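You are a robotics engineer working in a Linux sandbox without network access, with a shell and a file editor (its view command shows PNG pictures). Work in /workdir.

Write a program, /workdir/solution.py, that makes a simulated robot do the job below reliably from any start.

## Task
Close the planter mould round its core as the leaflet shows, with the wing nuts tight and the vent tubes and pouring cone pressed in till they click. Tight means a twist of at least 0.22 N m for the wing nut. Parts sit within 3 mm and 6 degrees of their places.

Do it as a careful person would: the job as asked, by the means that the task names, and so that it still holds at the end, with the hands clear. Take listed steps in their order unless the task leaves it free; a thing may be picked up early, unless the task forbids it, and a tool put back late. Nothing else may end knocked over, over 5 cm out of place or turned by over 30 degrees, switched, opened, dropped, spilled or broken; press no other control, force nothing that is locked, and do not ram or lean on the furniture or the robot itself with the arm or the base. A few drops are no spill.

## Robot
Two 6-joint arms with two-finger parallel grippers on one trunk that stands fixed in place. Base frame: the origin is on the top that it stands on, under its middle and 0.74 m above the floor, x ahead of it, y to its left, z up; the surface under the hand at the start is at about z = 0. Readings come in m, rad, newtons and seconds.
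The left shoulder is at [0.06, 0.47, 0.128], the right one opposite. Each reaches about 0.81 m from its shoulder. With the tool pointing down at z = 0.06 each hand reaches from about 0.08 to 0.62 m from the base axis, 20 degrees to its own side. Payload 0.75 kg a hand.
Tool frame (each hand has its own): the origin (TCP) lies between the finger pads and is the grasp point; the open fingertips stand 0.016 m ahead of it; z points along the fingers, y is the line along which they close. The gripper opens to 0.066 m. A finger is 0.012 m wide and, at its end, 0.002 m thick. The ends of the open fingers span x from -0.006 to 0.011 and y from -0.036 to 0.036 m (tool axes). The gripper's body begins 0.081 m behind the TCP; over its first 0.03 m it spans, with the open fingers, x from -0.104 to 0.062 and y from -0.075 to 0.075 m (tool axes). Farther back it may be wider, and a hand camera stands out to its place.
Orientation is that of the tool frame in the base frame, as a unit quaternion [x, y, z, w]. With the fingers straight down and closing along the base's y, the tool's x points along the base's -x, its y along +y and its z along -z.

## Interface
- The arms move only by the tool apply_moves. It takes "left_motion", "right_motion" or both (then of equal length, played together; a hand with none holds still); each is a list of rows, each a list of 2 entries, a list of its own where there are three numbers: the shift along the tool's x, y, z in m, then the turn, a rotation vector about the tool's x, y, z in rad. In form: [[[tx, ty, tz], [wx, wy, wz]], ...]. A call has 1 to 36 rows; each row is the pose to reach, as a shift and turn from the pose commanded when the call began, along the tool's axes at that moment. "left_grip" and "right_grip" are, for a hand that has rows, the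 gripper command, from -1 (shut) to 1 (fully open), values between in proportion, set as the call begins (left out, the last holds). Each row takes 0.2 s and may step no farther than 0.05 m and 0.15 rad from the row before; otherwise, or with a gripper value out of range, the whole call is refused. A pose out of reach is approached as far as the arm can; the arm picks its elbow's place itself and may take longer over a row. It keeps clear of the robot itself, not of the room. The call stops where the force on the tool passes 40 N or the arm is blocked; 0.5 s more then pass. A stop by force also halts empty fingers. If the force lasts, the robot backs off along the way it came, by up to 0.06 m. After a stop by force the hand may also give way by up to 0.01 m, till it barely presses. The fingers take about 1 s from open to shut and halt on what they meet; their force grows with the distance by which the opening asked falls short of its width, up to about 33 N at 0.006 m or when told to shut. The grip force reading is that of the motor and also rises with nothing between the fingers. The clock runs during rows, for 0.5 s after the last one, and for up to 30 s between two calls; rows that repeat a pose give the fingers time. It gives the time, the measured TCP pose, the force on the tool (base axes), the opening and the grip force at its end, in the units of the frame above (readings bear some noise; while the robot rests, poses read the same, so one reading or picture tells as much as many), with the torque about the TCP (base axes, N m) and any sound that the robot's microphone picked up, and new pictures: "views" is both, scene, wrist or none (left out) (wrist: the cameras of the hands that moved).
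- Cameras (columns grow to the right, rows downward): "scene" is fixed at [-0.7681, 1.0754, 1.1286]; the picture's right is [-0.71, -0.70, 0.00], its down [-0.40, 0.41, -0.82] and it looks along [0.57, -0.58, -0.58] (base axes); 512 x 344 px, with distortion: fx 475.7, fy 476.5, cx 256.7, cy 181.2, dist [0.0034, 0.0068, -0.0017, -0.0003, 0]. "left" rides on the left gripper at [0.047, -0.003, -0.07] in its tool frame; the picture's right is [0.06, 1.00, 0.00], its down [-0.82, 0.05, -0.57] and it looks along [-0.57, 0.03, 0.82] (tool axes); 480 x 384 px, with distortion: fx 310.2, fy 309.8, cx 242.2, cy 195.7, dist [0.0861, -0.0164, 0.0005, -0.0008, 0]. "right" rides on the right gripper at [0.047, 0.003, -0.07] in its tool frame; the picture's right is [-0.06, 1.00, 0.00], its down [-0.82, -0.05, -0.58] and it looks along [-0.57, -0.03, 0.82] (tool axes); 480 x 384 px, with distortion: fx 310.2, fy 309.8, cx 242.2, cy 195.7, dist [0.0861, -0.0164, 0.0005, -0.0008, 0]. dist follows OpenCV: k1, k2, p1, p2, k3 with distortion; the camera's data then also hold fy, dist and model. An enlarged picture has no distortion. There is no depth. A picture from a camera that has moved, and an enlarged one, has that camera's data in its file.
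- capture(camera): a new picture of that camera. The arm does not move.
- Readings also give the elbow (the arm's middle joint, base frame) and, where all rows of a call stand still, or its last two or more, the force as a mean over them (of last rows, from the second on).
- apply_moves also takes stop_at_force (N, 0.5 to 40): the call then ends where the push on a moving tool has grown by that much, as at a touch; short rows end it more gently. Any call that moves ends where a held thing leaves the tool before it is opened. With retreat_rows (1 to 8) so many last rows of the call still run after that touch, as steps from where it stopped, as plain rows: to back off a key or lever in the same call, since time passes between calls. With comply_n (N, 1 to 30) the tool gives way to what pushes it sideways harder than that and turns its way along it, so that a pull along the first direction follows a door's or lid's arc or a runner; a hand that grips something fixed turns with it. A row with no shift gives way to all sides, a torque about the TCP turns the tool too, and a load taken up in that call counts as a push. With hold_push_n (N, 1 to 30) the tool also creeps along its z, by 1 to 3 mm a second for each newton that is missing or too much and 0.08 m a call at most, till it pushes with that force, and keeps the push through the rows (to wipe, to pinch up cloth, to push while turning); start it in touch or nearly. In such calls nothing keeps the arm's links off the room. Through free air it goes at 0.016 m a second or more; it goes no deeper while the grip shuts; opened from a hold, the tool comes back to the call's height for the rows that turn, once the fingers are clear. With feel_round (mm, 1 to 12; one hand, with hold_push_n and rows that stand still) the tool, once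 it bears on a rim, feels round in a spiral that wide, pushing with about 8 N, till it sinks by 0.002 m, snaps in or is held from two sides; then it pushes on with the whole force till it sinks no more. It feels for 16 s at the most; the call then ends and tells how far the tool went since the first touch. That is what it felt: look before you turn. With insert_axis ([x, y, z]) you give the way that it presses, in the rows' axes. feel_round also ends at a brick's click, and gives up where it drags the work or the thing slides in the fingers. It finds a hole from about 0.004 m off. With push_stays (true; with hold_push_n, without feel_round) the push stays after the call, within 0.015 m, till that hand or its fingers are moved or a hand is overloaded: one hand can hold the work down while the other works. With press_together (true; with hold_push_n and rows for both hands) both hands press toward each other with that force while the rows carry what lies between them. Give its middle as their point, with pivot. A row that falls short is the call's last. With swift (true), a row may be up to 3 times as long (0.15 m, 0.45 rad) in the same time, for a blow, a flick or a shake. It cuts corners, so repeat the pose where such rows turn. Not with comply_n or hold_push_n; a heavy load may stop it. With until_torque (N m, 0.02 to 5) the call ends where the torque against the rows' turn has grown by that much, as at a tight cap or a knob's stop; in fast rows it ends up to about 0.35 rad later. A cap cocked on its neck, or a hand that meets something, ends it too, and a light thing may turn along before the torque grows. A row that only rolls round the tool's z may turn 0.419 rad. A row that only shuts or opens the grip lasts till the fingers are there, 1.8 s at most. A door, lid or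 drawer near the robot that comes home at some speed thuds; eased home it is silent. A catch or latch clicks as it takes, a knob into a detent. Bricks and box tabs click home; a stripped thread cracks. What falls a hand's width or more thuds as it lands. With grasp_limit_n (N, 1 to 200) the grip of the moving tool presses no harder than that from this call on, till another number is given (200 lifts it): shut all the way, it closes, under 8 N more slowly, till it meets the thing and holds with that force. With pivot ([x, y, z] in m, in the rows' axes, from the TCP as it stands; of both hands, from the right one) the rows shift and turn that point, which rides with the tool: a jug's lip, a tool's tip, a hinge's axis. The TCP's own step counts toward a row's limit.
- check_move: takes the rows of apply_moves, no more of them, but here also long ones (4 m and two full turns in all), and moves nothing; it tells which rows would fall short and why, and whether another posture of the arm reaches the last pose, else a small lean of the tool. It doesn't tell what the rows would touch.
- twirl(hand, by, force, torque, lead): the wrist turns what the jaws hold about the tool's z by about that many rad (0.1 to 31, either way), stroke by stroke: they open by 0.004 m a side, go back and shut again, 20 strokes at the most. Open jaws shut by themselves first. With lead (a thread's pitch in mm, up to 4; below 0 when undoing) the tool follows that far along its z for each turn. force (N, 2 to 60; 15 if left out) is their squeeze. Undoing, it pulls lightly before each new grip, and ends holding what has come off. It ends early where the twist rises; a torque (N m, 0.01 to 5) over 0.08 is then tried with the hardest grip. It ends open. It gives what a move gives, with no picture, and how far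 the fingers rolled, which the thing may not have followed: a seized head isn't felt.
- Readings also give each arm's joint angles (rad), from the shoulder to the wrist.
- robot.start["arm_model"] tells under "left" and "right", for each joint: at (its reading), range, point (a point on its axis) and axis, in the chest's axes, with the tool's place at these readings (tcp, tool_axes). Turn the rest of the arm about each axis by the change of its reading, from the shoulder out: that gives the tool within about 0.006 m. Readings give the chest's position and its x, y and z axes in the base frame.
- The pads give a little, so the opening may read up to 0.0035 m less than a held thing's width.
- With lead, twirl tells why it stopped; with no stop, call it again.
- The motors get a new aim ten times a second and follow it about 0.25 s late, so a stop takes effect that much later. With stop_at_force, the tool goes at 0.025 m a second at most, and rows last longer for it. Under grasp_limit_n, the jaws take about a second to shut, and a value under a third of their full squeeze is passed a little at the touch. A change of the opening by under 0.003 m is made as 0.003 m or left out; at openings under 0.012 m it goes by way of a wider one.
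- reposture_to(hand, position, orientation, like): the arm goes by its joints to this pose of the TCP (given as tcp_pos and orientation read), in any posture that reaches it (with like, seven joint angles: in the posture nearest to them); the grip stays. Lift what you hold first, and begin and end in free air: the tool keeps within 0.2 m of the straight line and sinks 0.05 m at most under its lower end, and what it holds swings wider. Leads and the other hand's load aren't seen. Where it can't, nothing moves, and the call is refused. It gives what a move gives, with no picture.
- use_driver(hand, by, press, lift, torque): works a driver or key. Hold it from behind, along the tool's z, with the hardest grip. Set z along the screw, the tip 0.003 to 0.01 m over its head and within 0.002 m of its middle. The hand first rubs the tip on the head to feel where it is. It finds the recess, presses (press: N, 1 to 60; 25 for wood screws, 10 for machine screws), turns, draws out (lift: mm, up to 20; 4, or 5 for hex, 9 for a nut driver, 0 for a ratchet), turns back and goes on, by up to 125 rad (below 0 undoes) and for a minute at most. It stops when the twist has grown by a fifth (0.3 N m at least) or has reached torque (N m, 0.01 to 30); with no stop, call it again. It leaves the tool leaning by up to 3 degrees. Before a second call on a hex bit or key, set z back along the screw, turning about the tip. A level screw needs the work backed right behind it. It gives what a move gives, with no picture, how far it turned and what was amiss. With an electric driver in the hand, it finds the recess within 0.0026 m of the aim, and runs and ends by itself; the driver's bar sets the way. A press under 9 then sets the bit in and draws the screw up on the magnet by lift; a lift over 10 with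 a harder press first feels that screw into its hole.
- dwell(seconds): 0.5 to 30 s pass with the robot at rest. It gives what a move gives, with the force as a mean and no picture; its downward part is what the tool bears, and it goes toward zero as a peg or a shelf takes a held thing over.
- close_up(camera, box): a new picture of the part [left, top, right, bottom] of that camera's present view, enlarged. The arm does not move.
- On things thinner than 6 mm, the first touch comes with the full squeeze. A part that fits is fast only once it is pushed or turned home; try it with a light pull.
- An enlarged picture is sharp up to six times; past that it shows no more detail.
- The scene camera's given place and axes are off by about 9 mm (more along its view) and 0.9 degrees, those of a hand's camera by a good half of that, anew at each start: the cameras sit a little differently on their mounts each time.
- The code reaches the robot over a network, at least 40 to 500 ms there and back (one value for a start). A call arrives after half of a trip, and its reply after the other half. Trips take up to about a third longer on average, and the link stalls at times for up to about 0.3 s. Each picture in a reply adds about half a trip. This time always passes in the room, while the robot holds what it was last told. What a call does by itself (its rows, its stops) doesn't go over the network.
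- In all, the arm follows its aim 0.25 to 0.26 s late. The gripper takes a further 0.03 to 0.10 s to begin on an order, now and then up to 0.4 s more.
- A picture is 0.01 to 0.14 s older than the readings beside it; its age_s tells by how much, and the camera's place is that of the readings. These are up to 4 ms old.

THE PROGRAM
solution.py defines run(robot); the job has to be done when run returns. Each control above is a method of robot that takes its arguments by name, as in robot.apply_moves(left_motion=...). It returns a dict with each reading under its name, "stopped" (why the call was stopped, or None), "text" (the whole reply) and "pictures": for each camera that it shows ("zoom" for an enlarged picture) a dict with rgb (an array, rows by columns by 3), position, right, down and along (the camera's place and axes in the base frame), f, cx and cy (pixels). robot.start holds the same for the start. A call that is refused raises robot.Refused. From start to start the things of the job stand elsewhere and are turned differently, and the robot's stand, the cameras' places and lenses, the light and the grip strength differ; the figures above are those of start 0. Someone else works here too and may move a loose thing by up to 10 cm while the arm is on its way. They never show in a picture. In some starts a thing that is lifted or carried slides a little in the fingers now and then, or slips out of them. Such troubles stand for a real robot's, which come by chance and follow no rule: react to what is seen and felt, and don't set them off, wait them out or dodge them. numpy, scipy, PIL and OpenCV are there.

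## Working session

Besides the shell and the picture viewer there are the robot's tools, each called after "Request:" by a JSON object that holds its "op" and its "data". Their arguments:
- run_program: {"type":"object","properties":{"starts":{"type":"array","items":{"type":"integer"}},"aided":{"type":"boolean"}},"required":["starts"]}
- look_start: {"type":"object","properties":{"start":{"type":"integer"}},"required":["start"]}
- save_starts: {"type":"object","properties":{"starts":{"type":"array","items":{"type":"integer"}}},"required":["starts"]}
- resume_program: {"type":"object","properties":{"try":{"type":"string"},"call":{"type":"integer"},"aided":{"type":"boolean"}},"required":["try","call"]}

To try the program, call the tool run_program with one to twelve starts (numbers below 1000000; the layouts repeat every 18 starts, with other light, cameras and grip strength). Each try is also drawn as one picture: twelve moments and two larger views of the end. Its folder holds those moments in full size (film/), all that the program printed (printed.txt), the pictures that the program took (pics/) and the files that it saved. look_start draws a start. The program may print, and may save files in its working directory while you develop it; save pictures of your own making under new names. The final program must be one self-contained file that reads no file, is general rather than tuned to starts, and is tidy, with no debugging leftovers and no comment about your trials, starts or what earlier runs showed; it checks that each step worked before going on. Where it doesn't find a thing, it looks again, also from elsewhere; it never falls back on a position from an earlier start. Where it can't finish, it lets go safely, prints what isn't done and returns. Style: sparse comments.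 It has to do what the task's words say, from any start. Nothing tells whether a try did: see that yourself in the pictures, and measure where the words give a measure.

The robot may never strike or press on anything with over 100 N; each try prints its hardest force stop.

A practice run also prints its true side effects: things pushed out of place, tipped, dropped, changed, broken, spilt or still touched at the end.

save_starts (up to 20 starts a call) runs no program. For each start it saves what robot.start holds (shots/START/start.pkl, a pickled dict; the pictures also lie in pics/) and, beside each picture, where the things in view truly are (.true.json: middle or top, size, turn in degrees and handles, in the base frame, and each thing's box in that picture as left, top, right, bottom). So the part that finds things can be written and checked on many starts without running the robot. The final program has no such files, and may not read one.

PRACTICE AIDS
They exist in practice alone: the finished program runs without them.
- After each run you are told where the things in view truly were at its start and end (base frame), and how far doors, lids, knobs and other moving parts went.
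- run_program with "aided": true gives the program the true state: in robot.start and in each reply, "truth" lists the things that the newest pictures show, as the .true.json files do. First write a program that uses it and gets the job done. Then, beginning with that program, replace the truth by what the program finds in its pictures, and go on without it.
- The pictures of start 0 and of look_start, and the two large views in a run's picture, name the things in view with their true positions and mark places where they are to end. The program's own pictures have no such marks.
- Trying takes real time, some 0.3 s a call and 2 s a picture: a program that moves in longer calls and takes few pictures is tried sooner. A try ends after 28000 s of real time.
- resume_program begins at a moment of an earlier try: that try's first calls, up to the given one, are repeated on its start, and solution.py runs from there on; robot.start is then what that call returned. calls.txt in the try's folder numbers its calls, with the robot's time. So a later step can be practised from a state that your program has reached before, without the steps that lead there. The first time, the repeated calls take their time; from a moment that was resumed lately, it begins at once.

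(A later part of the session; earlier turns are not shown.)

```bash
cd /workdir; cat src/d_arm.py src/e_fit.py src/f_plan.py
```

```text
# ---------------------------------------------------------------- arms

UPPER, FORE, HAND = np.array([0.05955, 0, 0.3]), 0.3, 0.1997
NUDGE = 0.011       # a joint takes no notice of a much smaller change of its command
SUBSETS = [np.nonzero([k >> j & 1 for j in range(6)])[0] for k in range(1, 64)]
JOINTS = [0, 1, 3, 4, 5, 6]


def spin(axis, a):
    R = np.zeros(np.shape(a) + (3, 3))
    i, j = (axis + 1) % 3, (axis + 2) % 3
    R[..., axis, axis] = 1
    R[..., i, i] = R[..., j, j] = np.cos(a)
    R[..., j, i], R[..., i, j] = np.sin(a), -np.sin(a)
    return R


def frames(p, R):
    T = np.zeros(R.shape[:-2] + (4, 4))
    T[..., :3, :3], T[..., :3, 3], T[..., 3, 3] = R, p, 1
    return T


def camera_frame(pic):
    u, _, vt = np.linalg.svd(np.c_[pic["right"], pic["down"], pic["along"]])
    return frame(pic["position"], u @ vt)


class Arm:
    """One arm. Joint angles q are the true ones: the readings plus the calibrated offsets."""

    def __init__(self, robot, side):
        self.robot, self.side = robot, side
        model = robot.start["arm_model"][side]
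        self.shoulder = np.add(model["point"][1], robot.start["chest position"])
        self.limits = np.array(model["range"])[JOINTS]
        self.offset, self.sag, self.way = np.zeros((3, 6))
        self.read(robot.start)
        self.forget()
        self.nominal = inv(self.tool) @ camera_frame(robot.start["pictures"][side])
        self.mount = self.nominal
        self.opening, self.held, self.gain = self.gap, None, table_gain(robot.start["pictures"][side]["rgb"])

    def chain(self, q):
        """Elbow, wrist and tool pose."""
        base = spin(2, q[..., 0])
        fore = base @ spin(1, q[..., 1] + q[..., 2] - np.pi / 2)
        R = fore @ spin(0, q[..., 3]) @ spin(1, q[..., 4] + np.pi / 2) @ spin(2, q[..., 5])
        elbow = self.shoulder + base @ spin(1, q[..., 1]) @ UPPER
        wrist = elbow + FORE * fore[..., 0]
        return elbow, wrist, frames(wrist + HAND * R[..., 2], R)

    def fk(self, q):
        return self.chain(q)[2]

    def ik(self, T):
        w = T[..., :3, 3] - HAND * T[..., :3, 2] - self.shoulder
        yaw, rise = np.arctan2(w[..., 1], w[..., 0]), np.arctan2(w[..., 2], norm(w[..., :2], axis=-1))
        d, a = norm(w, axis=-1), norm(UPPER)
        upper = np.pi / 2 - rise - np.arccos(np.clip((a * a + d * d - FORE ** 2) / (2 * a * d), -1, 1))
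        upper -= np.arctan2(UPPER[0], UPPER[2])
        pitch = np.arccos(np.clip((FORE ** 2 + d * d - a * a) / (2 * FORE * d), -1, 1)) - rise
        M = np.swapaxes(spin(2, yaw) @ spin(1, pitch), -1, -2) @ T[..., :3, :3]
        return np.stack([yaw, upper, pitch + np.pi / 2 - upper, np.arctan2(M[..., 1, 2], -M[..., 2, 2]),
                         np.arccos(np.clip(M[..., 0, 2], -1, 1)), np.arctan2(M[..., 0, 1], -M[..., 0, 0])], -1)

    def ease(self, q):
        """How far a posture is from the joints' stops, from singular postures and from the hand meeting the arm."""
        read = q - self.offset
        stops = np.minimum(read - self.limits[:, 0], self.limits[:, 1] - read).min(-1) - 0.04
        bend, roll = np.sin(q[..., 4]), q[..., 5]
        housing = np.arccos((bend * (25 * abs(np.sin(roll)) - 107 * np.cos(roll)) - 67 * np.cos(q[..., 4])) / 129)
        own = np.minimum.reduce([q[..., 2] - 0.4, 2.7 - q[..., 2], q[..., 4] - 0.3, 2.6 - abs(q[..., 3]),
                                 housing - 0.45])
        return np.minimum(stops, own)

    def read(self, reply):
        get = lambda name: reply[self.side + "_" + name]
        self.q = self.ik(frame(get("tcp_pos"), Rotation.from_quat(get("orientation")).as_matrix())) + self.offset
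        self.tool = self.fk(self.q)
        self.gap, self.squeeze = get("finger_gap"), get("gripper_force")
        self.force, self.torque = np.array(get("ft_force")), np.array(get("torque"))
        self.reply = reply

    def call(self, name, **args):
        reply = getattr(self.robot, name)(**args)
        self.read(reply)
        return reply

    def rows(self, commands, step):
        """Rows through the joint commands, for as far as one call goes, and the commands that are left."""
        origin, rows, last = inv(self.fk(self.command)), [], np.zeros(6)
        commands = list(commands)
        while commands and len(rows) < 32 and norm(last[3:]) < 2.4:
            share = 1.0
            for _ in range(12):
                q = self.command + share * (commands[0] - self.command)
                row = untwist(origin @ self.fk(q))
                excess = max(norm(row[:3] - last[:3]) / step, norm(row[3:] - last[3:]) / min(0.14, 12 * step))
                if excess <= 1:
                    break
                share /= np.ceil(excess)
            if share == 1.0:
                commands.pop(0)
            rows.append([row[:3].tolist(), row[3:].tolist()])
            self.command, last = q, row
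        return rows, commands

    def send(self, commands, step=0.045, opening=None, **args):
        """False if the robot stopped early."""
        if opening is not None:
            self.opening = opening
            args[self.side + "_grip"] = float(np.clip(2 * opening / OPEN - 1, -1, 1))
        while len(commands):
            rows, commands = self.rows(commands, step)
            if self.call("apply_moves", **{self.side + "_motion": rows}, **args)["stopped"]:
                self.forget()
                return False
        return True

    def aim(self, q, way):
        """The command at which the joints, moving the given way, come to rest at q despite weight and friction."""
        upper = UPPER[0] * np.cos(q[1]) + UPPER[2] * np.sin(q[1])
        pitch = q[1] + q[2] - np.pi / 2
        fore = FORE * np.cos(pitch)
        hand = HAND * (np.cos(pitch) * np.cos(q[4]) - np.sin(pitch) * np.sin(q[4]) * np.cos(q[3]))
        shoulder, elbow = upper + 0.64 * fore + 0.21 * hand, fore + 0.37 * hand
        friction = np.array([4.8, 2.6 + 29.6 * abs(shoulder), 7.2 + 8 * elbow, 3.7, 3.1, 6])
        weight = np.array([0, -52.3 * shoulder, -35.5 * elbow, 9 * np.sin(q[3]) * np.sin(q[4]), -20 * hand, 0])
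        return q - self.offset + self.sag + 1e-3 * (weight + way * friction)

    def forget(self):
        """For after the robot has changed the commanded pose by itself."""
        self.way = np.zeros(6)
        self.command, self.lost = self.aim(self.q, self.way), True

    def sync(self):
        """Makes the commanded pose known again; in free air only."""
        if self.lost:
            T = self.fk(self.command)
            try:
                self.call("reposture_to", hand=self.side, position=T[:3, 3].tolist(),
                          orientation=Rotation.from_matrix(T[:3, :3]).as_quat().tolist(),
                          like=list(self.reply[self.side + "_joint angles"]))
                self.lost = False
            except self.robot.Refused:
                pass

    def learn(self, moved, gain):
        if not self.lost:
            self.sag = self.sag + gain * moved * np.clip(self.command - self.aim(self.q, self.way), -0.015, 0.015)

    def follow(self, path, touching=False, **args):
        """Goes through joint angles, leading each joint by its friction."""
        commands, at, command, run = [], self.q, self.command, np.zeros(6)
        for q in path:
            moves = abs(q - at) > 0.004
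            way = np.where(moves, np.sign(q - at), self.way)
            if not commands:
                commands.append(command + 0.8 * (self.aim(at, way) - self.aim(at, self.way)))
            run = np.where(way == self.way, run, 0) + moves * abs(q - at)
            at, command, self.way = np.where(moves, q, at), np.where(moves, self.aim(q, way), command), way
            commands.append(command)
        done = self.send(commands, **args)
        if done and not touching:
            self.learn(run > NUDGE, 0.25)
        return done

    def jacobian(self, point):
        q = self.q + 1e-5 * np.eye(6)
        return np.array([np.r_[apply(T, point) - apply(self.tool, point), rotvec(T @ inv(self.tool))]
                         for T in self.fk(q)]).T / 1e-5

    def error(self, T, point=(0, 0, 0)):
        """The shift of a point of the tool and the turn that are missing to pose T, in base axes."""
        return np.r_[apply(T, point) - apply(self.tool, point), rotvec(T @ inv(self.tool))]

    def settle(self, T, point=(0, 0, 0), level=0.5 * MM, height=1.5 * MM, tilt=0.8 * DEG, tries=10):
        """Each move of a joint ends a little off by chance, so only the joints that matter are moved again."""
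        weight = 1 / np.array([level, level, height, tilt, tilt, tilt])
        for _ in range(tries):
            e = weight * self.error(T, point)
            if max(norm(e[:2]), abs(e[2]), norm(e[3:])) < 1:
                return True
            J = weight[:, None] * self.jacobian(point)
            plans = []
            for joints in SUBSETS:
                d = np.linalg.lstsq(J[:, joints], e, rcond=None)[0]
                plans.append((norm(e - J[:, joints] @ d) ** 2 + (0.0018 * norm(J[:, joints])) ** 2, joints, d))
            _, joints, d = min(plans, key=lambda plan: plan[0])
            change = np.zeros(6)
            change[joints] = d
            moved = change != 0
            self.way = np.where(moved, np.sign(change), self.way)
            command = np.where(moved, self.aim(self.q + change, self.way), self.command)
            short = moved & ((command - self.command) * self.way < NUDGE)
            back = np.where(short, np.minimum(command * self.way, self.command * self.way) - NUDGE, 0) * self.way
            back = np.where(short, back, self.command)
            if self.send([back, back, command] if short.any() else [command]):
                self.learn(moved, 0.4)
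        return False
# ---------------------------------------------------------------- fitting models to pictures

class Shot:
    """A picture of a wrist camera with the joint readings it was taken at, or of the scene camera."""

    def __init__(self, arm, pic):
        self.arm, self.view = arm, View(pic, arm.gain if arm else table_gain(pic["rgb"]))
        self.given = camera_frame(pic)
        if arm:
            self.gap, self.read = arm.gap, arm.ik(self.given @ inv(arm.nominal))

    def fingers(self):
        return [(fingers(self.gap), inv(self.arm.mount))] if self.arm else []

    def tool(self):
        return self.arm.fk(self.read + self.arm.offset)

    def camera(self):
        return self.tool() @ self.arm.mount if self.arm else self.given

    def pixels(self, P):
        return self.view.project(apply(inv(self.camera()), P))


class Fit:
    """The pose near a guess at which a mesh's edges lie on the pictures' edges.

    The guess is good to `spread` (shift in mm, turn in degrees) in the frame `axes`;
    `error` is how far off an edge may be at first; `around` lists what, besides the fingers, can hide the mesh.
    """

    def __init__(self, mesh, guess, shots, axes, spread, error, around=(), count=220):
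        cameras = [inv(shot.camera()) for shot in shots]
        scale = [shot.view.f / norm(apply(C @ guess, mesh.V.mean(0))) for shot, C in zip(shots, cameras)]
        others = [[] if around is None else shot.fingers() + [(m, C @ T) for m, T in around]
                  for shot, C in zip(shots, cameras)]
        weight = 1 / (np.array(spread) * np.repeat([MM, DEG], 3))
        pose = guess
        for _ in range(6):
            sigmas = [max(1.3, error * s) for s in scale]
            self.edges = [Edges(shot.view, mesh, C @ pose, Stage([(mesh, C @ pose)] + hiding), 2.5 * sigma + 1, count)
                          for shot, C, hiding, sigma in zip(shots, cameras, others, sigmas)]
            for share in (1, 0.85, 0.7, 0.6):
                terms = [e.equations(C @ pose, max(1.3, share * sigma))
                         for e, C, sigma in zip(self.edges, cameras, sigmas)]
                self.information, g = (sum(t) for t in zip(*terms))
                J = weight[:, None] * adjoint(inv(axes) @ pose)
                r = weight * untwist(inv(axes) @ pose @ inv(guess) @ axes)
                pose = pose @ twist(np.linalg.solve(self.information + J.T @ J, g - J.T @ r))
            if max(sigmas) < 2.5:
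                break
            error *= 0.42
        self.pose, self.seen = pose, sum(e.weight.sum() for e in self.edges)
        self.quality = sum(e.sure @ e.weight for e in self.edges) / (self.seen + 3)


def root(information, shift_floor, turn_floor):
    """Whitening matrix for a fit's error, with a floor under its precision."""
    covariance = inv(information + 1e-3 * np.eye(6)) + np.diag(np.repeat([shift_floor, turn_floor], 3) ** 2)
    return np.linalg.cholesky(inv(covariance)).T


class Calibration:
    """Finds the arms' joint offsets and camera mounts from views of the fingers and of things on the table."""

    SPREAD = np.tile(np.r_[[2 * DEG] * 6, 4 * MM, 4 * MM, 8 * MM, [0.6 * DEG] * 3], 2)

    def __init__(self, arms):
        self.arms, self.x, self.sightings = arms, np.zeros(24), {}

    def add(self, shot, thing, fit):
        floor = (0.2 * MM, 0.06 * DEG) if thing else (0.3 * MM, 0.3 * DEG)
        self.sightings[shot, thing] = inv(fit.pose) @ shot.camera(), root(fit.information, *floor)

    def add_fingers(self, shots, errors):
        for error in errors:
            for shot in shots:
                tool = shot.tool()
                self.add(shot, None, Fit(fingers(shot.gap), tool, [shot], tool, (6, 6, 12, 1, 1, 1), error, None, 120))
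            self.solve()

    def residuals(self, x, origins):
        for arm, own in zip(self.arms, x[:24].reshape(2, 12)):
            arm.offset, arm.mount = own[:6], arm.nominal @ twist(own[6:])
        for (thing, origin), own in zip(origins.items(), x[24:].reshape(-1, 3)):
            thing.pose = origin @ flat(*own)
        cameras = {shot: inv(shot.camera()) for shot in {shot for shot, _ in self.sightings}}
        return np.array([W @ untwist(T @ (cameras[shot] @ thing.pose if thing else inv(shot.arm.mount)))
                         for (shot, thing), (T, W) in self.sightings.items()])

    def solve(self):
        before = [arm.offset.copy() for arm in self.arms]
        origins = {t: flat(*t.pose[:2, 3], heading(t.pose[:, 0])) for _, t in self.sightings if t}
        x = np.r_[self.x, np.zeros(3 * len(origins))]
        spread = np.r_[self.SPREAD, [0.1, 0.1, 0.5] * len(origins)]
        for _ in range(4):
            r = self.residuals(x, origins)
            J = np.stack([self.residuals(x + 1e-6 * e, origins) - r for e in np.eye(len(x))], -1) * 1e6
            w = 1 / (1 + (r ** 2).sum(1) / (20 + 3 * np.median((r ** 2).sum(1))))
            H = np.einsum("nij,nik,n->jk", J, J, w) + np.diag(spread ** -2)
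            x = x - np.linalg.solve(H, np.einsum("nij,ni,n->j", J, r, w) + x / spread ** 2)
        self.x, self.misfit = x[:24], norm(self.residuals(x, origins), axis=1)
        for arm, old in zip(self.arms, before):
            arm.q = arm.q + arm.offset - old
            arm.tool = arm.fk(arm.q)
# ---------------------------------------------------------------- clearance and routes

def block(x0, x1, y, z0, z1):
    return prism([(x1, -y), (x1, y), (x0, y), (x0, -y)], z0, z1, BLACK)


BODY = surface(block(-41, 34, 79, -104, -78) + block(-29, 21, 79, -80, -69) + block(-45, 35, 35, -230, -104)
               + block(-111, -45, 29, -137, -88) + block(30, 66, 24, -94, -67), 0.015)
FINGER = surface(FINGERS[0], 0.008)


def hand_points(opening, load=None):
    """The hand and what it holds, in the tool's frame."""
    one = FINGER + [0, opening / 2, 0]
    return np.concatenate([one, one * [1, -1, 1], BODY] + ([] if load is None else [load]))


def placed(T, P):
    return P @ np.swapaxes(T[..., :3, :3], -1, -2) + T[..., None, :3, 3]


class Map:
    """Heights of what stands on the table, grown by several margins."""

    CELL, CORNER, SHAPE = 0.002, np.array([-0.3, -0.9]), (600, 900)
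    MARGINS = np.float32([0, 2, 4, 6, 8, 12, 18, 26]) * np.float32(MM)

    def __init__(self, meshes):
        tri = np.concatenate([apply(T, m.V)[m.F[m.N @ T[2, :3] > -0.1]] for m, T in meshes])
        tri = tri[np.argsort(tri[:, :, 2].max(1))]
        cells = np.round(16 * (tri[:, :, 1::-1] - self.CORNER[::-1]) / self.CELL).astype(np.int32)
        height = np.full(self.SHAPE, -1, np.float32)
        for corners, z in zip(cells, tri[:, :, 2].max(1).tolist()):
            cv2.fillConvexPoly(height, corners, z, cv2.LINE_8, 4)
        layers = []
        for margin in self.MARGINS:
            r = int(round(margin / self.CELL))
            layers.append(cv2.dilate(height, (np.hypot(*np.mgrid[-r:r + 1, -r:r + 1]) < r + 0.45).astype(np.uint8)))
        self.layers = np.stack(layers, -1)

    def gaps(self, P):
        """Each point's distance from the things on the table; below 0 inside them."""
        cell = np.clip(np.round((P[..., :2] - self.CORNER) / self.CELL).astype(int), 0, np.array(self.SHAPE) - 1)
        above = P[..., 2:].astype(np.float32) - self.layers[cell[..., 0], cell[..., 1]]
        return np.minimum(above, self.MARGINS).max(-1)

    def clearance(self, arm, q, points, table=0.0):
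        """For each posture in q. `table` is added to the height over the table top."""
        out = []
        for chunk in np.array_split(q, len(q) // 60 + 1):
            elbow, wrist, T = arm.chain(chunk)
            P = placed(T, points)
            forearm = wrist[:, None] + np.linspace(0, 1, 12)[:, None] * (elbow - wrist)[:, None] - 0.04 * EZ
            gap = np.minimum(self.gaps(P).min(1), self.gaps(forearm).min(1))
            out.append(np.minimum(gap, P[..., 2].min(1) + table))
        return np.concatenate(out)


def line(arm, start, end, step=0.015):
    """Postures along a straight line between two poses of the tool, without the first."""
    move = untwist(inv(start) @ end)
    n = int(max(norm(move[:3]) / step, norm(move[3:]) / 0.1)) + 1
    return arm.ik(np.array([start @ twist(move * k / n) for k in range(1, n + 1)]))


def duration(path):
    return sum(abs((b - a) * [1.5, 1.5, 1.5, 1, 1, 1]).max() for a, b in zip(path, path[1:]))


def route(arm, goal, obstacles, points, start=None):
    """Postures that lead to a goal, rising at both ends and between them as far as needed, and their clearance."""
    def raised(q, heights):
        out = [arm.ik(shift(z=h) @ arm.fk(q)) for h in heights]
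        return [(0, q)] + [(h, p) for h, p in zip(heights, out) if arm.ease(p) > min(0, arm.ease(q)) - 0.02
                           and abs(p - q).max() < 1.5]

    def upright(q, h):
        return list(line(arm, arm.fk(q), shift(z=h) @ arm.fk(q), 0.04)) if h else []

    start = arm.q if start is None else start
    heights, options = (0.03, 0.06, 0.1, 0.15, 0.22), []
    for up, a in raised(start, heights):
        for down, b in raised(goal, heights):
            half = (a + b) / 2
            for middle in [m for _, m in raised(half, (0.07, 0.15, 0.25))] + [half - [0, 0.4, 0, 0, 0, 0]]:
                options.append((duration([start, a, middle, b, goal]), up, down, [a, middle, b]))
    best = None
    for _, up, down, via in sorted(options, key=lambda o: o[0]):
        q = np.concatenate([np.linspace(a, b, int(duration([a, b]) / 0.06) + 2) for a, b in zip(via, via[1:])])
        floor = min(0, arm.ease(via[0]), arm.ease(via[2])) - 0.1
        gap = obstacles.clearance(arm, q[::4], points).min() if arm.ease(q).min() > floor else -1
        if best is None or gap > best[0] + MM:
            gap = min(gap, obstacles.clearance(arm, q, points).min())
            if best is None or gap > best[0] + MM:
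                best = gap, upright(start, up) + via[1:2] + upright(goal, down)[::-1] + [goal]
            if gap > 0.02:
                break
    return best[1], best[0]


BACK = shift(z=-0.055)


def cheapest(options, surcharge):
    """Of (cost, ...) tuples, the one that is cheapest with its surcharge; None if none is finite."""
    best = None
    for option in sorted((o for o in options if o[0] < np.inf), key=lambda o: o[0])[:400]:
        if best and option[0] >= best[0]:
            break
        cost = option[0] + surcharge(*option[1:])
        if cost < (best[0] if best else np.inf):
            best = (cost,) + option[1:]
    return best


class Planner:
    """Chooses the arm, the grip and the end pose for bringing a part from one place to another."""

    def __init__(self, arms, kind, obstacles):
        self.arms, self.kind, self.obstacles = arms, kind, obstacles

    @staticmethod
    def strain(arm, tools):
        ease = np.min([arm.ease(arm.ik(T)) for T in tools], 0)
        return np.where(ease > 0.02, 6 * np.maximum(0, 0.3 - ease), np.inf)

    def tightness(self, arm, grip, tools):
        gap = self.obstacles.clearance(arm, arm.ik(np.array(tools)), hand_points(grip.opening), table=0.006).min()
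        return max(0, 9 - gap / MM) ** 2 / 10 if gap > 0.0005 else np.inf

    def on_table(self, arm, grip, poses):
        T = poses @ grip.pose
        cost = 2 * (1 + T[..., 2, 2]) + self.strain(arm, [T, T @ BACK, shift(z=0.06) @ T])
        return np.where((T[..., 2, 2] < -0.55) & (abs(T[..., 2, 1]) < 0.2), cost, np.inf)

    def room_on_table(self, arm, grip, pose):
        return self.tightness(arm, grip, [pose @ grip.pose, pose @ grip.pose @ BACK])

    def takes(self, pose):
        options = [(self.on_table(arm, grip, pose), arm, grip) for arm in self.arms for grip in self.kind.grips]
        options = [(c + self.room_on_table(arm, grip, pose), arm, grip) for c, arm, grip in options if c < np.inf]
        return sorted((o for o in options if o[0] < np.inf), key=lambda o: o[0])

    def end(self, arm, grip, goals, rise, near=None):
        """The cheapest of the goals for this grip, to be come at from `rise` above."""
        T = goals @ grip.pose
        costs = grip.cost + self.strain(arm, [T, shift(z=rise / 2) @ T, shift(z=rise) @ T])
        if near is not None:
            costs = costs + 0.1 * abs(arm.ik(T) - near).max(1)
        return cheapest(zip(costs, goals), lambda goal: self.tightness(arm, grip, [goal @ grip.pose]))

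    def direct(self, takes, pose, goals, rise):
        ends = {}

        def surcharge(arm, grip):
            ends[arm, grip] = self.end(arm, grip, goals, rise, arm.ik(pose @ grip.pose))
            return ends[arm, grip][0] - grip.cost if ends[arm, grip] else np.inf

        best = cheapest([(c + grip.cost, arm, grip) for c, arm, grip in takes], surcharge)
        return best and best + (ends[best[1:]][1],)

    def spots(self, rests):
        """Poses at which the part could be put down in the open."""
        grid = np.mgrid[0.1:0.56:0.03, -0.5:0.5:0.03].reshape(2, -1).T
        grid = grid[self.obstacles.gaps(np.c_[grid, np.zeros(len(grid))]) > 0.025]
        poses = np.array([flat(x, y, yaw * DEG) @ rest for x, y in grid for yaw in range(0, 360, 30) for rest in rests])
        return poses[self.obstacles.gaps(placed(poses, self.kind.points[::len(self.kind.points) // 30])).min(1) > 0.025]

    def relay(self, takes, goals, rise, rests):
        """A place on the table from which the part can be taken in a better way."""
        ends = [(self.end(arm, grip, goals, rise), arm, grip) for arm in self.arms for grip in self.kind.grips]
        ends = sorted(((end[0], arm, grip) for end, arm, grip in ends if end), key=lambda o: o[0])
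        spots, legs = self.spots(rests), (takes[:14], ends[:14])
        if not (takes and ends and len(spots)):
            return None
        first, second = (np.array([c + self.on_table(arm, grip, spots) for c, arm, grip in leg]) for leg in legs)
        first += 0.5 * norm(spots[:, :2, 3] - goals[0, :2, 3], axis=1)
        options = [(first[i, k] + second[j, k], legs[0][i][1:], legs[1][j][1:], spots[k])
                   for k, (i, j) in enumerate(zip(first.argmin(0), second.argmin(0)))]
        best = cheapest(options, lambda a, b, spot: self.room_on_table(*a, spot) + self.room_on_table(*b, spot))
        return best and (best[0], *best[1], best[3])
```

```bash
cd /workdir; cat src/g_find.py src/h_hands.py src/i_start.py
```

```text
# ---------------------------------------------------------------- finding things

def clues(view):
    """For each colour class, how much each pixel speaks for it; grey things show by their contrast."""
    out = likeness(view.rgb)
    out[WHITE] *= ramp(view.rgb.min(2), 0.45, 0.62)
    tone = np.sqrt(view.rgb.mean(2))
    contrast = cv2.morphologyEx(tone, cv2.MORPH_GRADIENT, np.ones((5, 5)))
    out[STEEL] = ramp(contrast, 0.04, 0.14) * (1 - cv2.dilate(out[[ORANGE, GREEN, BLUE]].max(0), np.ones((7, 7))))
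    return out


def silhouette(shot, placed):
    mask = np.zeros(shot.view.size[::-1], np.uint8)
    C = inv(shot.camera())
    stage = Stage(shot.fingers() + [(m, C @ T) for m, T in placed] + [(FINGERS[0], shift(z=-1))])
    uv = shot.view.c + shot.view.f * stage.xy
    for corners in np.round(np.clip(uv, -9000, 9000)).astype(np.int32):
        cv2.fillConvexPoly(mask, corners, 1)
    return cv2.dilate(mask, np.ones((5, 5), np.uint8))


def seeing(shots, point, within=1.05):
    """The shots that show a point, the nearest to their middle first."""
    off = [abs((shot.pixels(point) / shot.view.size - [0.5, 0.45]) * 2).max() for shot in shots]
    return [shots[k] for k in np.argsort(off) if off[k] < within]


class Search:
    """Looks for things in several pictures at once: every place on the table is tried against the colours seen
    along the rays through it, and the best places are checked by fitting the thing's edges."""

    CELL = 0.003

    def __init__(self, shots, lo=(-0.08, -0.66), hi=(0.8, 0.66)):
        self.shots, self.clues = shots, [clues(shot.view) for shot in shots]
        self.ground = np.mgrid[lo[0]:hi[0]:self.CELL, lo[1]:hi[1]:self.CELL].transpose(1, 2, 0)

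    def layer(self, maps, z):
        P = np.dstack([self.ground, np.full(self.ground.shape[:2], z)])
        total = 0
        for shot, picture in zip(self.shots, maps):
            uv = np.clip(shot.pixels(P), -9, 9000).astype(np.float32)
            total = total + cv2.remap(picture, uv, None, cv2.INTER_LINEAR)
        return total[..., 0] / np.maximum(total[..., 1], 1)

    def votes(self, kind, rest, maps):
        """Yaws and, for each, how well the thing would explain the colours at every place."""
        P = apply(rest, surface(kind.mesh, self.CELL, kind.clue if STEEL not in kind.clue else range(11)))
        levels = np.linspace(P[:, 2].max(), P[:, 2].min(), min(5, int(np.ptp(P[:, 2]) / 0.012) + 1), endpoint=False)
        if np.ptp(P[:, 2]) < 0.025:
            slices = [(self.layer(maps, np.percentile(P[:, 2], 75)), P)]
        else:
            slices = [(self.layer(maps, z), P[abs(P[:, 2] - z) < 0.0065]) for z in levels]
        yaws = np.arange(0, 360 / (kind.order or 360) if abs(rest[2, 2]) > 0.99 else 360, 15) * DEG
        if kind is LEAFLET:
            yaws = np.arange(-12, 13, 6) * DEG
        half = int(norm(P[:, :2], axis=1).max() / self.CELL) + 6
        scores = np.zeros((len(yaws),) + self.ground.shape[:2], np.float32)
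        for score, yaw in zip(scores, yaws):
            for layer, points in slices:
                inside = np.zeros((2 * half + 1,) * 2, np.float32)
                i, j = np.round(apply(turn(z=yaw), points)[:, :2] / self.CELL).astype(int).T + half
                inside[i, j] = 1
                halo = cv2.dilate(inside, np.ones((9, 9))) - cv2.dilate(inside, np.ones((5, 5)))
                score += cv2.filter2D(layer, -1, inside / inside.sum() - 0.7 * halo / halo.sum()) / len(slices)
        return yaws, scores

    def best_views(self, kind, pose, free):
        """The shots that show most of a thing, the best first."""
        P, worth = apply(pose, kind.points[::len(kind.points) // 40 + 1]), []
        for shot, mask in zip(self.shots, free):
            uv = shot.pixels(P)
            u, v = uv[shot.view.inside(uv, 3)].astype(int).T
            worth.append((mask[v, u].sum() / len(P)) ** 2 * shot.view.f / norm(P[0] - shot.camera()[:3, 3]))
        return [self.shots[k] for k in np.argsort(worth)[::-1] if worth[k] > 0.4 * max(worth)]

    @staticmethod
    def fit(kind, guess, shot, known, error, count):
        centre = apply(guess, kind.centre)
        near = [(m, T) for m, T in known if norm(apply(T, m.V.mean(0)) - centre) < 0.2]
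        return Fit(kind.mesh, guess, [shot], frame(centre), (8, 8, 1, 0.3, 0.3, 15), error, near, count)

    def check(self, kind, guesses, views, known):
        """The guess that fits best, each picture for itself since they agree only to some millimetres."""
        error, options = 0.002 + 0.03 * max(kind.size), []
        rough = sorted((self.fit(kind, g, views[0], known, error, 50) for g in guesses), key=lambda f: -f.quality)
        for first in rough:
            if len(options) < 3 and all(kind.differ(first.pose, o.pose) > 0.003 for o in options):
                fits = [self.fit(kind, first.pose, shot, known, error, 120) for shot in views[:3]]
                best = max(fits, key=lambda f: f.quality * f.seen ** 0.3)
                best.quality = (2 * best.quality + np.mean([f.quality for f in fits])) / 3
                options.append(best)
        return max(options, key=lambda f: f.quality)

    def find(self, kind, count, known, rests, tries=3):
        """Fits for up to `count` things besides the known ones, and the failed candidates, the best first."""
        hiding = [(m, T) for m, T in known if STEEL in kind.clue or (m.C != WOOD).any()]
        free = [np.float32(1 - silhouette(shot, hiding)) for shot in self.shots]
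        maps = [np.dstack([clue[kind.clue].max(0) * mask, mask]) for clue, mask in zip(self.clues, free)]
        ballots = [self.votes(kind, rest, maps) for rest in rests]
        found, vacant = [], np.ones(self.ground.shape[:2], bool)
        best = np.max([scores.max(0) for _, scores in ballots], 0)
        for _ in range(count + tries):
            vote, peak = (best * vacant).max(), self.ground.reshape(-1, 2)[(best * vacant).argmax()]
            good = [f for f in found if f.quality > 0.62]
            if vote < 0.1 or len(good) >= count and vote < 0.7 * min(f.vote for f in good[:count]):
                break
            near = vacant & (norm(self.ground - peak, axis=2) < 0.006 + 0.2 * max(kind.size))
            vacant &= norm(self.ground - peak, axis=2) > 0.004 + 0.5 * np.sort(kind.size)[1]
            guesses = [(s[near].max(), flat(*self.ground[near][s[near].argmax()], yaw) @ rest)
                       for rest, (yaws, scores) in zip(rests, ballots) for yaw, s in zip(yaws, scores)]
            guesses = [g for v, g in sorted(guesses, key=lambda o: -o[0])[:24] if v > 0.8 * vote - 0.05]
            views = self.best_views(kind, guesses[0], free)
            if not views:
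                continue
            fit = self.check(kind, guesses, views, known + [(kind.mesh, f.pose) for f in good])
            fit.vote, fit.centre = vote, apply(fit.pose, kind.centre)
            twins = [f for f in found if norm(f.centre - fit.centre) < 0.004 + 0.6 * min(kind.size)]
            if all(fit.quality > f.quality for f in twins):
                found = sorted([f for f in found if f not in twins] + [fit], key=lambda f: -f.quality)
            if fit.quality > 0.62:
                vacant &= Map([(kind.mesh, fit.pose)]).gaps(np.dstack([self.ground, 0 * best])) > 0.003
        return found
# ---------------------------------------------------------------- looking, picking and carrying

class Trouble(Exception):
    pass


class Thing:
    def __init__(self, kind, pose):
        self.kind, self.pose, self.seat = kind, pose, None

    def centre(self):
        return apply(self.pose, self.kind.centre)

    def points(self):
        return apply(self.pose, self.kind.points)


CAMERA_DOWN = turn(z=-QUARTER_TURN) @ turn(x=np.pi)
FOOT = (lathe([(111, 0), (111, 20), (0, 20)], BLACK, 8).moved(turn(z=np.pi / 8))
        + lathe([(75, 20), (75, 130), (0, 130)], BLACK, 12)
        + prism(box(70, 75), 0, 75, BLACK).moved(shift(-0.12)))
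STAND = [(lathe([(55, 0), (55, 900), (0, 900)], BLACK, 12), shift()),
         (FOOT, shift(0.06, 0.47)), (FOOT, shift(0.06, -0.47))]
BEYOND = [(prism(box(600, 100), 0, z, ANY), shift(0.3, y)) for y, z in ((0.75, 80), (0.83, 380), (-0.88, 380))]


class Hands:
    """Both arms and what is known of the things on the table."""

    def __init__(self, robot):
        self.robot = robot
        self.arms = [Arm(robot, "left"), Arm(robot, "right")]
        self.things, self.fixtures = [], []
        self.active = None

    def meshes(self, without=()):
        held = [arm.held for arm in self.arms]
        return [(t.kind.mesh, t.pose) for t in self.things if t not in without and t not in held]

    def map(self, without=()):
        return Map(self.meshes(without) + STAND + BEYOND + self.fixtures)

    def outline(self, arm, opening=None):
        load = arm.held and apply(arm.hold, arm.held.kind.points)
        return hand_points(max(arm.gap, opening or 0), load)

    def park(self, arm):
        q = np.array([np.sign(arm.shoulder[1]) * 0.25, -0.5, 1.9, 0, 1.5, 0])
        if abs(arm.q - q).max() > 0.2:
            self.go(arm, q)

    def go(self, arm, q, opening=None):
        arm.sync()
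        path, gap = route(arm, q, self.map(), self.outline(arm, opening))
        self.note("go", arm.side, q, gap, len(path))
        if gap < 0:
            raise Trouble("no clear way for the %s arm" % arm.side)
        if not arm.follow(path, opening=opening) or abs(arm.q - q).max() > 0.12:
            raise Trouble("the %s arm was stopped on its way" % arm.side)

    def travel(self, arm, T, opening=None):
        for other in self.arms:
            if other is not arm:
                self.park(other)
        self.go(arm, arm.ik(T), opening)

    def straight(self, arm, T, step=0.02, **args):
        return arm.follow(line(arm, arm.tool, T), step=step, **args)

    def shoot(self, arm, points=None, margin=0.006):
        """A picture, enlarged to the given points."""
        pic = self.robot.start["pictures"][arm.side]
        size = np.array(pic["rgb"].shape[1::-1])
        middle, half = size / 2, size / 2
        if points is not None:
            P = apply(inv(arm.tool @ arm.mount), points)
            z = np.maximum(P[:, 2:], 0.03)
            uv = P[:, :2] / z * pic["f"] * 1.02 + [pic["cx"], pic["cy"]]
            grow = margin * pic["f"] / z
            lo, hi = np.clip((uv - grow).min(0), 0, size), np.clip((uv + grow).max(0), 0, size)
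            half = size / 2 * np.clip(((hi - lo) / size).max(), 0.2, 1)
            middle = np.clip((lo + hi) / 2, half, size - half)
        window = [int(round(v)) for v in np.r_[middle - half, middle + half]]
        return Shot(arm, self.robot.close_up(camera=arm.side, box=window)["pictures"]["zoom"])

    def gaze(self, arm, point, distance, yaw, pitch=0.0, roll=0.0):
        """Tool pose from which the camera looks at a point; yaw counts from the line from the shoulder."""
        bearing = heading(point - arm.shoulder) + yaw
        camera = frame(point) @ turn(z=bearing) @ turn(y=-pitch) @ turn(x=roll) @ shift(z=distance)
        return camera @ turn(z=np.pi) @ CAMERA_DOWN @ inv(arm.mount)

    def usable(self, arm, poses, obstacles, margin=0.02):
        """The postures for those of the poses that are within reach and clear."""
        q = arm.ik(np.array(poses))
        q = q[arm.ease(q) > 0.03]
        return q[obstacles.clearance(arm, q, self.outline(arm)) > margin] if len(q) else q

    def tour(self, arm, postures):
        """Goes to each of the postures, the nearest first."""
        postures = list(postures)
        while postures:
            q = postures.pop(np.argmin([duration([arm.q, q]) for q in postures]))
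            self.travel(arm, arm.fk(q), OPEN)
            yield

    def survey(self, places, distance, count, pitch=15):
        """Pictures that between them show the places on the table as often as can be."""
        obstacles, options, shows = self.map(), [], []
        for arm in self.arms:
            poses = [self.gaze(arm, p, distance, yaw * DEG, lean * DEG) for p in places[::len(places) // 50 + 1]
                     for yaw in range(0, 360, 45) for lean in (pitch - 15, pitch)]
            for q in self.usable(arm, poses, obstacles) if not arm.held else ():
                P = apply(inv(arm.fk(q) @ arm.mount), places)
                u, v = abs(P[:, 0] / P[:, 2]), P[:, 1] / P[:, 2]
                options.append((arm, q))
                shows.append((u < 0.68) & (abs(v) < 0.53) & ((v < -0.28) | (u < 0.35 + 0.3 * v)))
                shows[-1] = shows[-1] * distance / norm(P, axis=1)
        want, chosen, shots = np.ones(len(places)), [], []
        for _ in range(count if options else 0):
            k = np.argmax(np.array(shows) @ want)
            chosen.append(options[k])
            want *= 1 - 0.8 * (shows[k] > 0)
        for arm in self.arms:
            shots += [self.shoot(arm) for _ in self.tour(arm, [q for a, q in chosen if a is arm])]
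        return shots

    def varied_views(self, arm, point, count):
        poses = [self.gaze(arm, point, 0.28, yaw * DEG, pitch * DEG, roll * DEG)
                 for yaw in range(-165, 180, 30) for pitch in (0, 20, 40) for roll in (-20, 0, 20)]
        q = self.usable(arm, poses, self.map())
        chosen = [q[norm(q - arm.q, axis=1).argmin()]]
        while len(chosen) < count:
            chosen.append(q[norm((q[:, None] - chosen) * [2, 2, 2, 1, 1.5, 0.5], axis=2).min(1).argmax()])
        return chosen

    def around(self, thing, arm=None):
        """What may hide a thing."""
        near = [t for t in self.things if norm(t.centre() - thing.centre()) > 0.25]
        out = self.meshes(near + [thing])
        if arm is not None and arm.held not in (None, thing):
            out.append((arm.held.kind.mesh, arm.tool @ arm.hold))
        return out

    def refit(self, thing, shots, error):
        turning = 1.5 * error / max(thing.kind.size) / DEG
        fit = Fit(thing.kind.mesh, thing.pose, shots, frame(thing.centre()),
                  (error / MM, error / MM, 0.8, 0.3, 0.3, turning), error, self.around(thing, shots[0].arm))
        self.note("refit", thing, fit, shots)
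        return fit

    def pick(self, thing, arm, grip, lift=0.03):
        self.travel(arm, thing.pose @ grip.pose @ BACK, grip.opening)
        fit = self.refit(thing, [self.shoot(arm, thing.points(), 0.015)], 5 * MM)
        thing.pose = fit.pose
        T = thing.pose @ grip.pose
        arm.follow(np.r_[line(arm, arm.tool, T @ shift(z=-0.035)), line(arm, T @ shift(z=-0.035), T)], step=0.015)
        self.note("at", U(inv(T) @ arm.tool))
        arm.settle(T, grip.point, 1.5 * MM, 2 * MM, 1.5 * DEG, 3)
        self.note("at", U(inv(T) @ arm.tool))
        arm.hold = inv(grip.pose @ twist(untwist(inv(T) @ arm.tool) * [1, 0, 1, 0, 1, 0]))
        arm.send([arm.command] * 2, opening=0)
        self.note("gap", arm.gap, arm.squeeze)
        arm.held = thing
        self.straight(arm, shift(z=lift) @ arm.tool)

    def set_down(self, arm, grip, pose):
        thing = arm.held
        self.travel(arm, shift(z=0.015) @ pose @ inv(arm.hold))
        shot = self.shoot(arm, apply(arm.tool @ arm.hold, thing.kind.points), 0.02)
        arm.hold = inv(shot.tool()) @ self.in_hand(arm, shot, 3 * MM).pose
        T = pose @ inv(arm.hold)
        self.straight(arm, shift(z=0.004) @ T, 0.008)
        self.straight(arm, shift(z=-0.003) @ T, 0.004, touching=True)
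        self.note("down", np.round(arm.error(T) * 1e3, 1))
        arm.send([arm.command] * 2, opening=grip.opening)
        arm.held, thing.pose = None, pose
        self.straight(arm, arm.tool @ BACK)

    def in_hand(self, arm, shot, error):
        thing, tool = arm.held, shot.tool()
        fit = Fit(thing.kind.mesh, tool @ arm.hold, [shot], tool, (1.5, 0.7, 1.5, 1.5, 2.5, 1.5), error,
                  self.around(thing))
        self.note("held", U(inv(tool) @ fit.pose @ inv(arm.hold)), round(fit.quality, 2), fit.seen)
        return fit

    def note(self, *what):
        pass
# ---------------------------------------------------------------- getting to know the table

def places(lo, hi):
    grid = np.mgrid[lo[0]:hi[0]:0.03, lo[1]:hi[1]:0.03].reshape(2, -1).T
    grid = np.c_[grid, np.zeros(len(grid))]
    return grid[Map(STAND).gaps(grid) > 0]


TABLE = (0.0, -0.58), (0.66, 0.58)


def cover(height):
    """What the arms keep above until they know what stands on the table."""
    return [(prism(box(500, 800), 0, height, ANY), shift(0.3))]


def nearest_turn(pose, like, order):
    step = 2 * np.pi / order
    return pose @ turn(z=step * np.round(heading((inv(pose) @ like)[:, 0]) / step))


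class Bench(Hands):
    def calibrate_fingers(self, cal, arm):
        poses = [self.gaze(arm, np.array([0.3, arm.shoulder[1] / 2, 0]), 0.42, yaw * DEG, 15 * DEG)
                 for yaw in range(0, 360, 30)]
        q = self.usable(arm, poses, self.map())
        self.travel(arm, arm.fk(min(q, key=lambda p: duration([arm.q, p]))), OPEN)
        arm.gain = table_gain(self.robot.capture(camera=arm.side)["pictures"][arm.side]["rgb"])
        shots = [self.shoot(arm)]
        for opening in (0.04, 0.018):
            arm.send([arm.command] * 2, opening=opening)
            shots.append(self.shoot(arm))
        cal.add_fingers(shots, (8 * MM, 3 * MM, 1 * MM, 0.4 * MM))
        return shots

    def landmark(self, thing, shot, guess, error):
        spread = np.array([1, 1, 1, 0.25, 0.25, 0.25]) * error / MM
        return Fit(thing.kind.mesh, guess, [shot], frame(thing.centre()), spread, error, self.around(thing))

    def calibrate_on_plate(self, cal, shot):
        plate, centre = self.plate, self.plate.pose[:2, 3]
        guesses = [plate.pose]
        if sum(s.arm is shot.arm for s, t in cal.sightings if t) < 3:
            found = Search([shot], centre - 0.15, centre + 0.15).find(PLATE, 1, [], PLATE.rests, 0)
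            guesses += [nearest_turn(f.pose, plate.pose, 4) for f in found]
        fit = max((self.landmark(plate, shot, guess, 12 * MM) for guess in guesses), key=lambda f: f.quality)
        fit = self.landmark(plate, shot, fit.pose, 6 * MM)
        self.note("cal", shot, fit, cal)
        if fit.quality > 0.6:
            cal.add(shot, plate, fit)
            cal.solve()

    def calibrate_on_all(self, cal, shots, error):
        for thing in self.things:
            for shot in seeing(shots, thing.centre(), 0.9):
                fit = self.landmark(thing, shot, thing.pose, error)
                cal.sightings.pop((shot, thing), None)
                if fit.quality > 0.6 and fit.seen > 60:
                    cal.add(shot, thing, fit)
        cal.solve()
        self.note("calibrated", cal)

    def first_sight(self, kind, shots):
        """The thing's pose in the first picture that shows it well; the cameras do not agree yet."""
        for shot in shots:
            for fit in Search([shot]).find(kind, 1, [], kind.rests, 0):
                self.note("first", kind, fit)
                if fit.quality > 0.6:
                    return fit.pose
        raise Trouble("the %s was not found" % kind.name)

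    def get_ready(self):
        cal = Calibration(self.arms)
        self.fixtures = cover(130)
        for arm in self.arms:
            self.park(arm)
        scene = Shot(None, self.robot.capture(camera="scene")["pictures"]["scene"])
        self.fixtures = cover(260)
        hands = [shot for arm in self.arms[::-1] for shot in self.calibrate_fingers(cal, arm)]
        shots = self.survey(places(*TABLE), 0.42, 10)
        plate, leaflet = (self.first_sight(kind, [scene] + shots) for kind in (PLATE, LEAFLET))
        self.plate = Thing(PLATE, plate)
        self.things = [self.plate]
        self.fixtures = cover(130) + [(LEAFLET.mesh, shift(-0.02, y) @ leaflet) for y in (-0.02, 0.02)]
        close = []
        for arm in self.arms[::-1]:
            for _ in self.tour(arm, self.varied_views(arm, apply(self.plate.pose, [0, 0, 0.04]), 5)):
                close.append(self.shoot(arm, self.plate.points(), 0.015))
                self.calibrate_on_plate(cal, close[-1])
        cal.add_fingers(hands, [0.6 * MM])
        self.calibrate_on_all(cal, shots + close, 6 * MM)
        return shots, close, cal, frame(self.plate.pose[:3, 3] - plate[:3, 3]) @ leaflet
```

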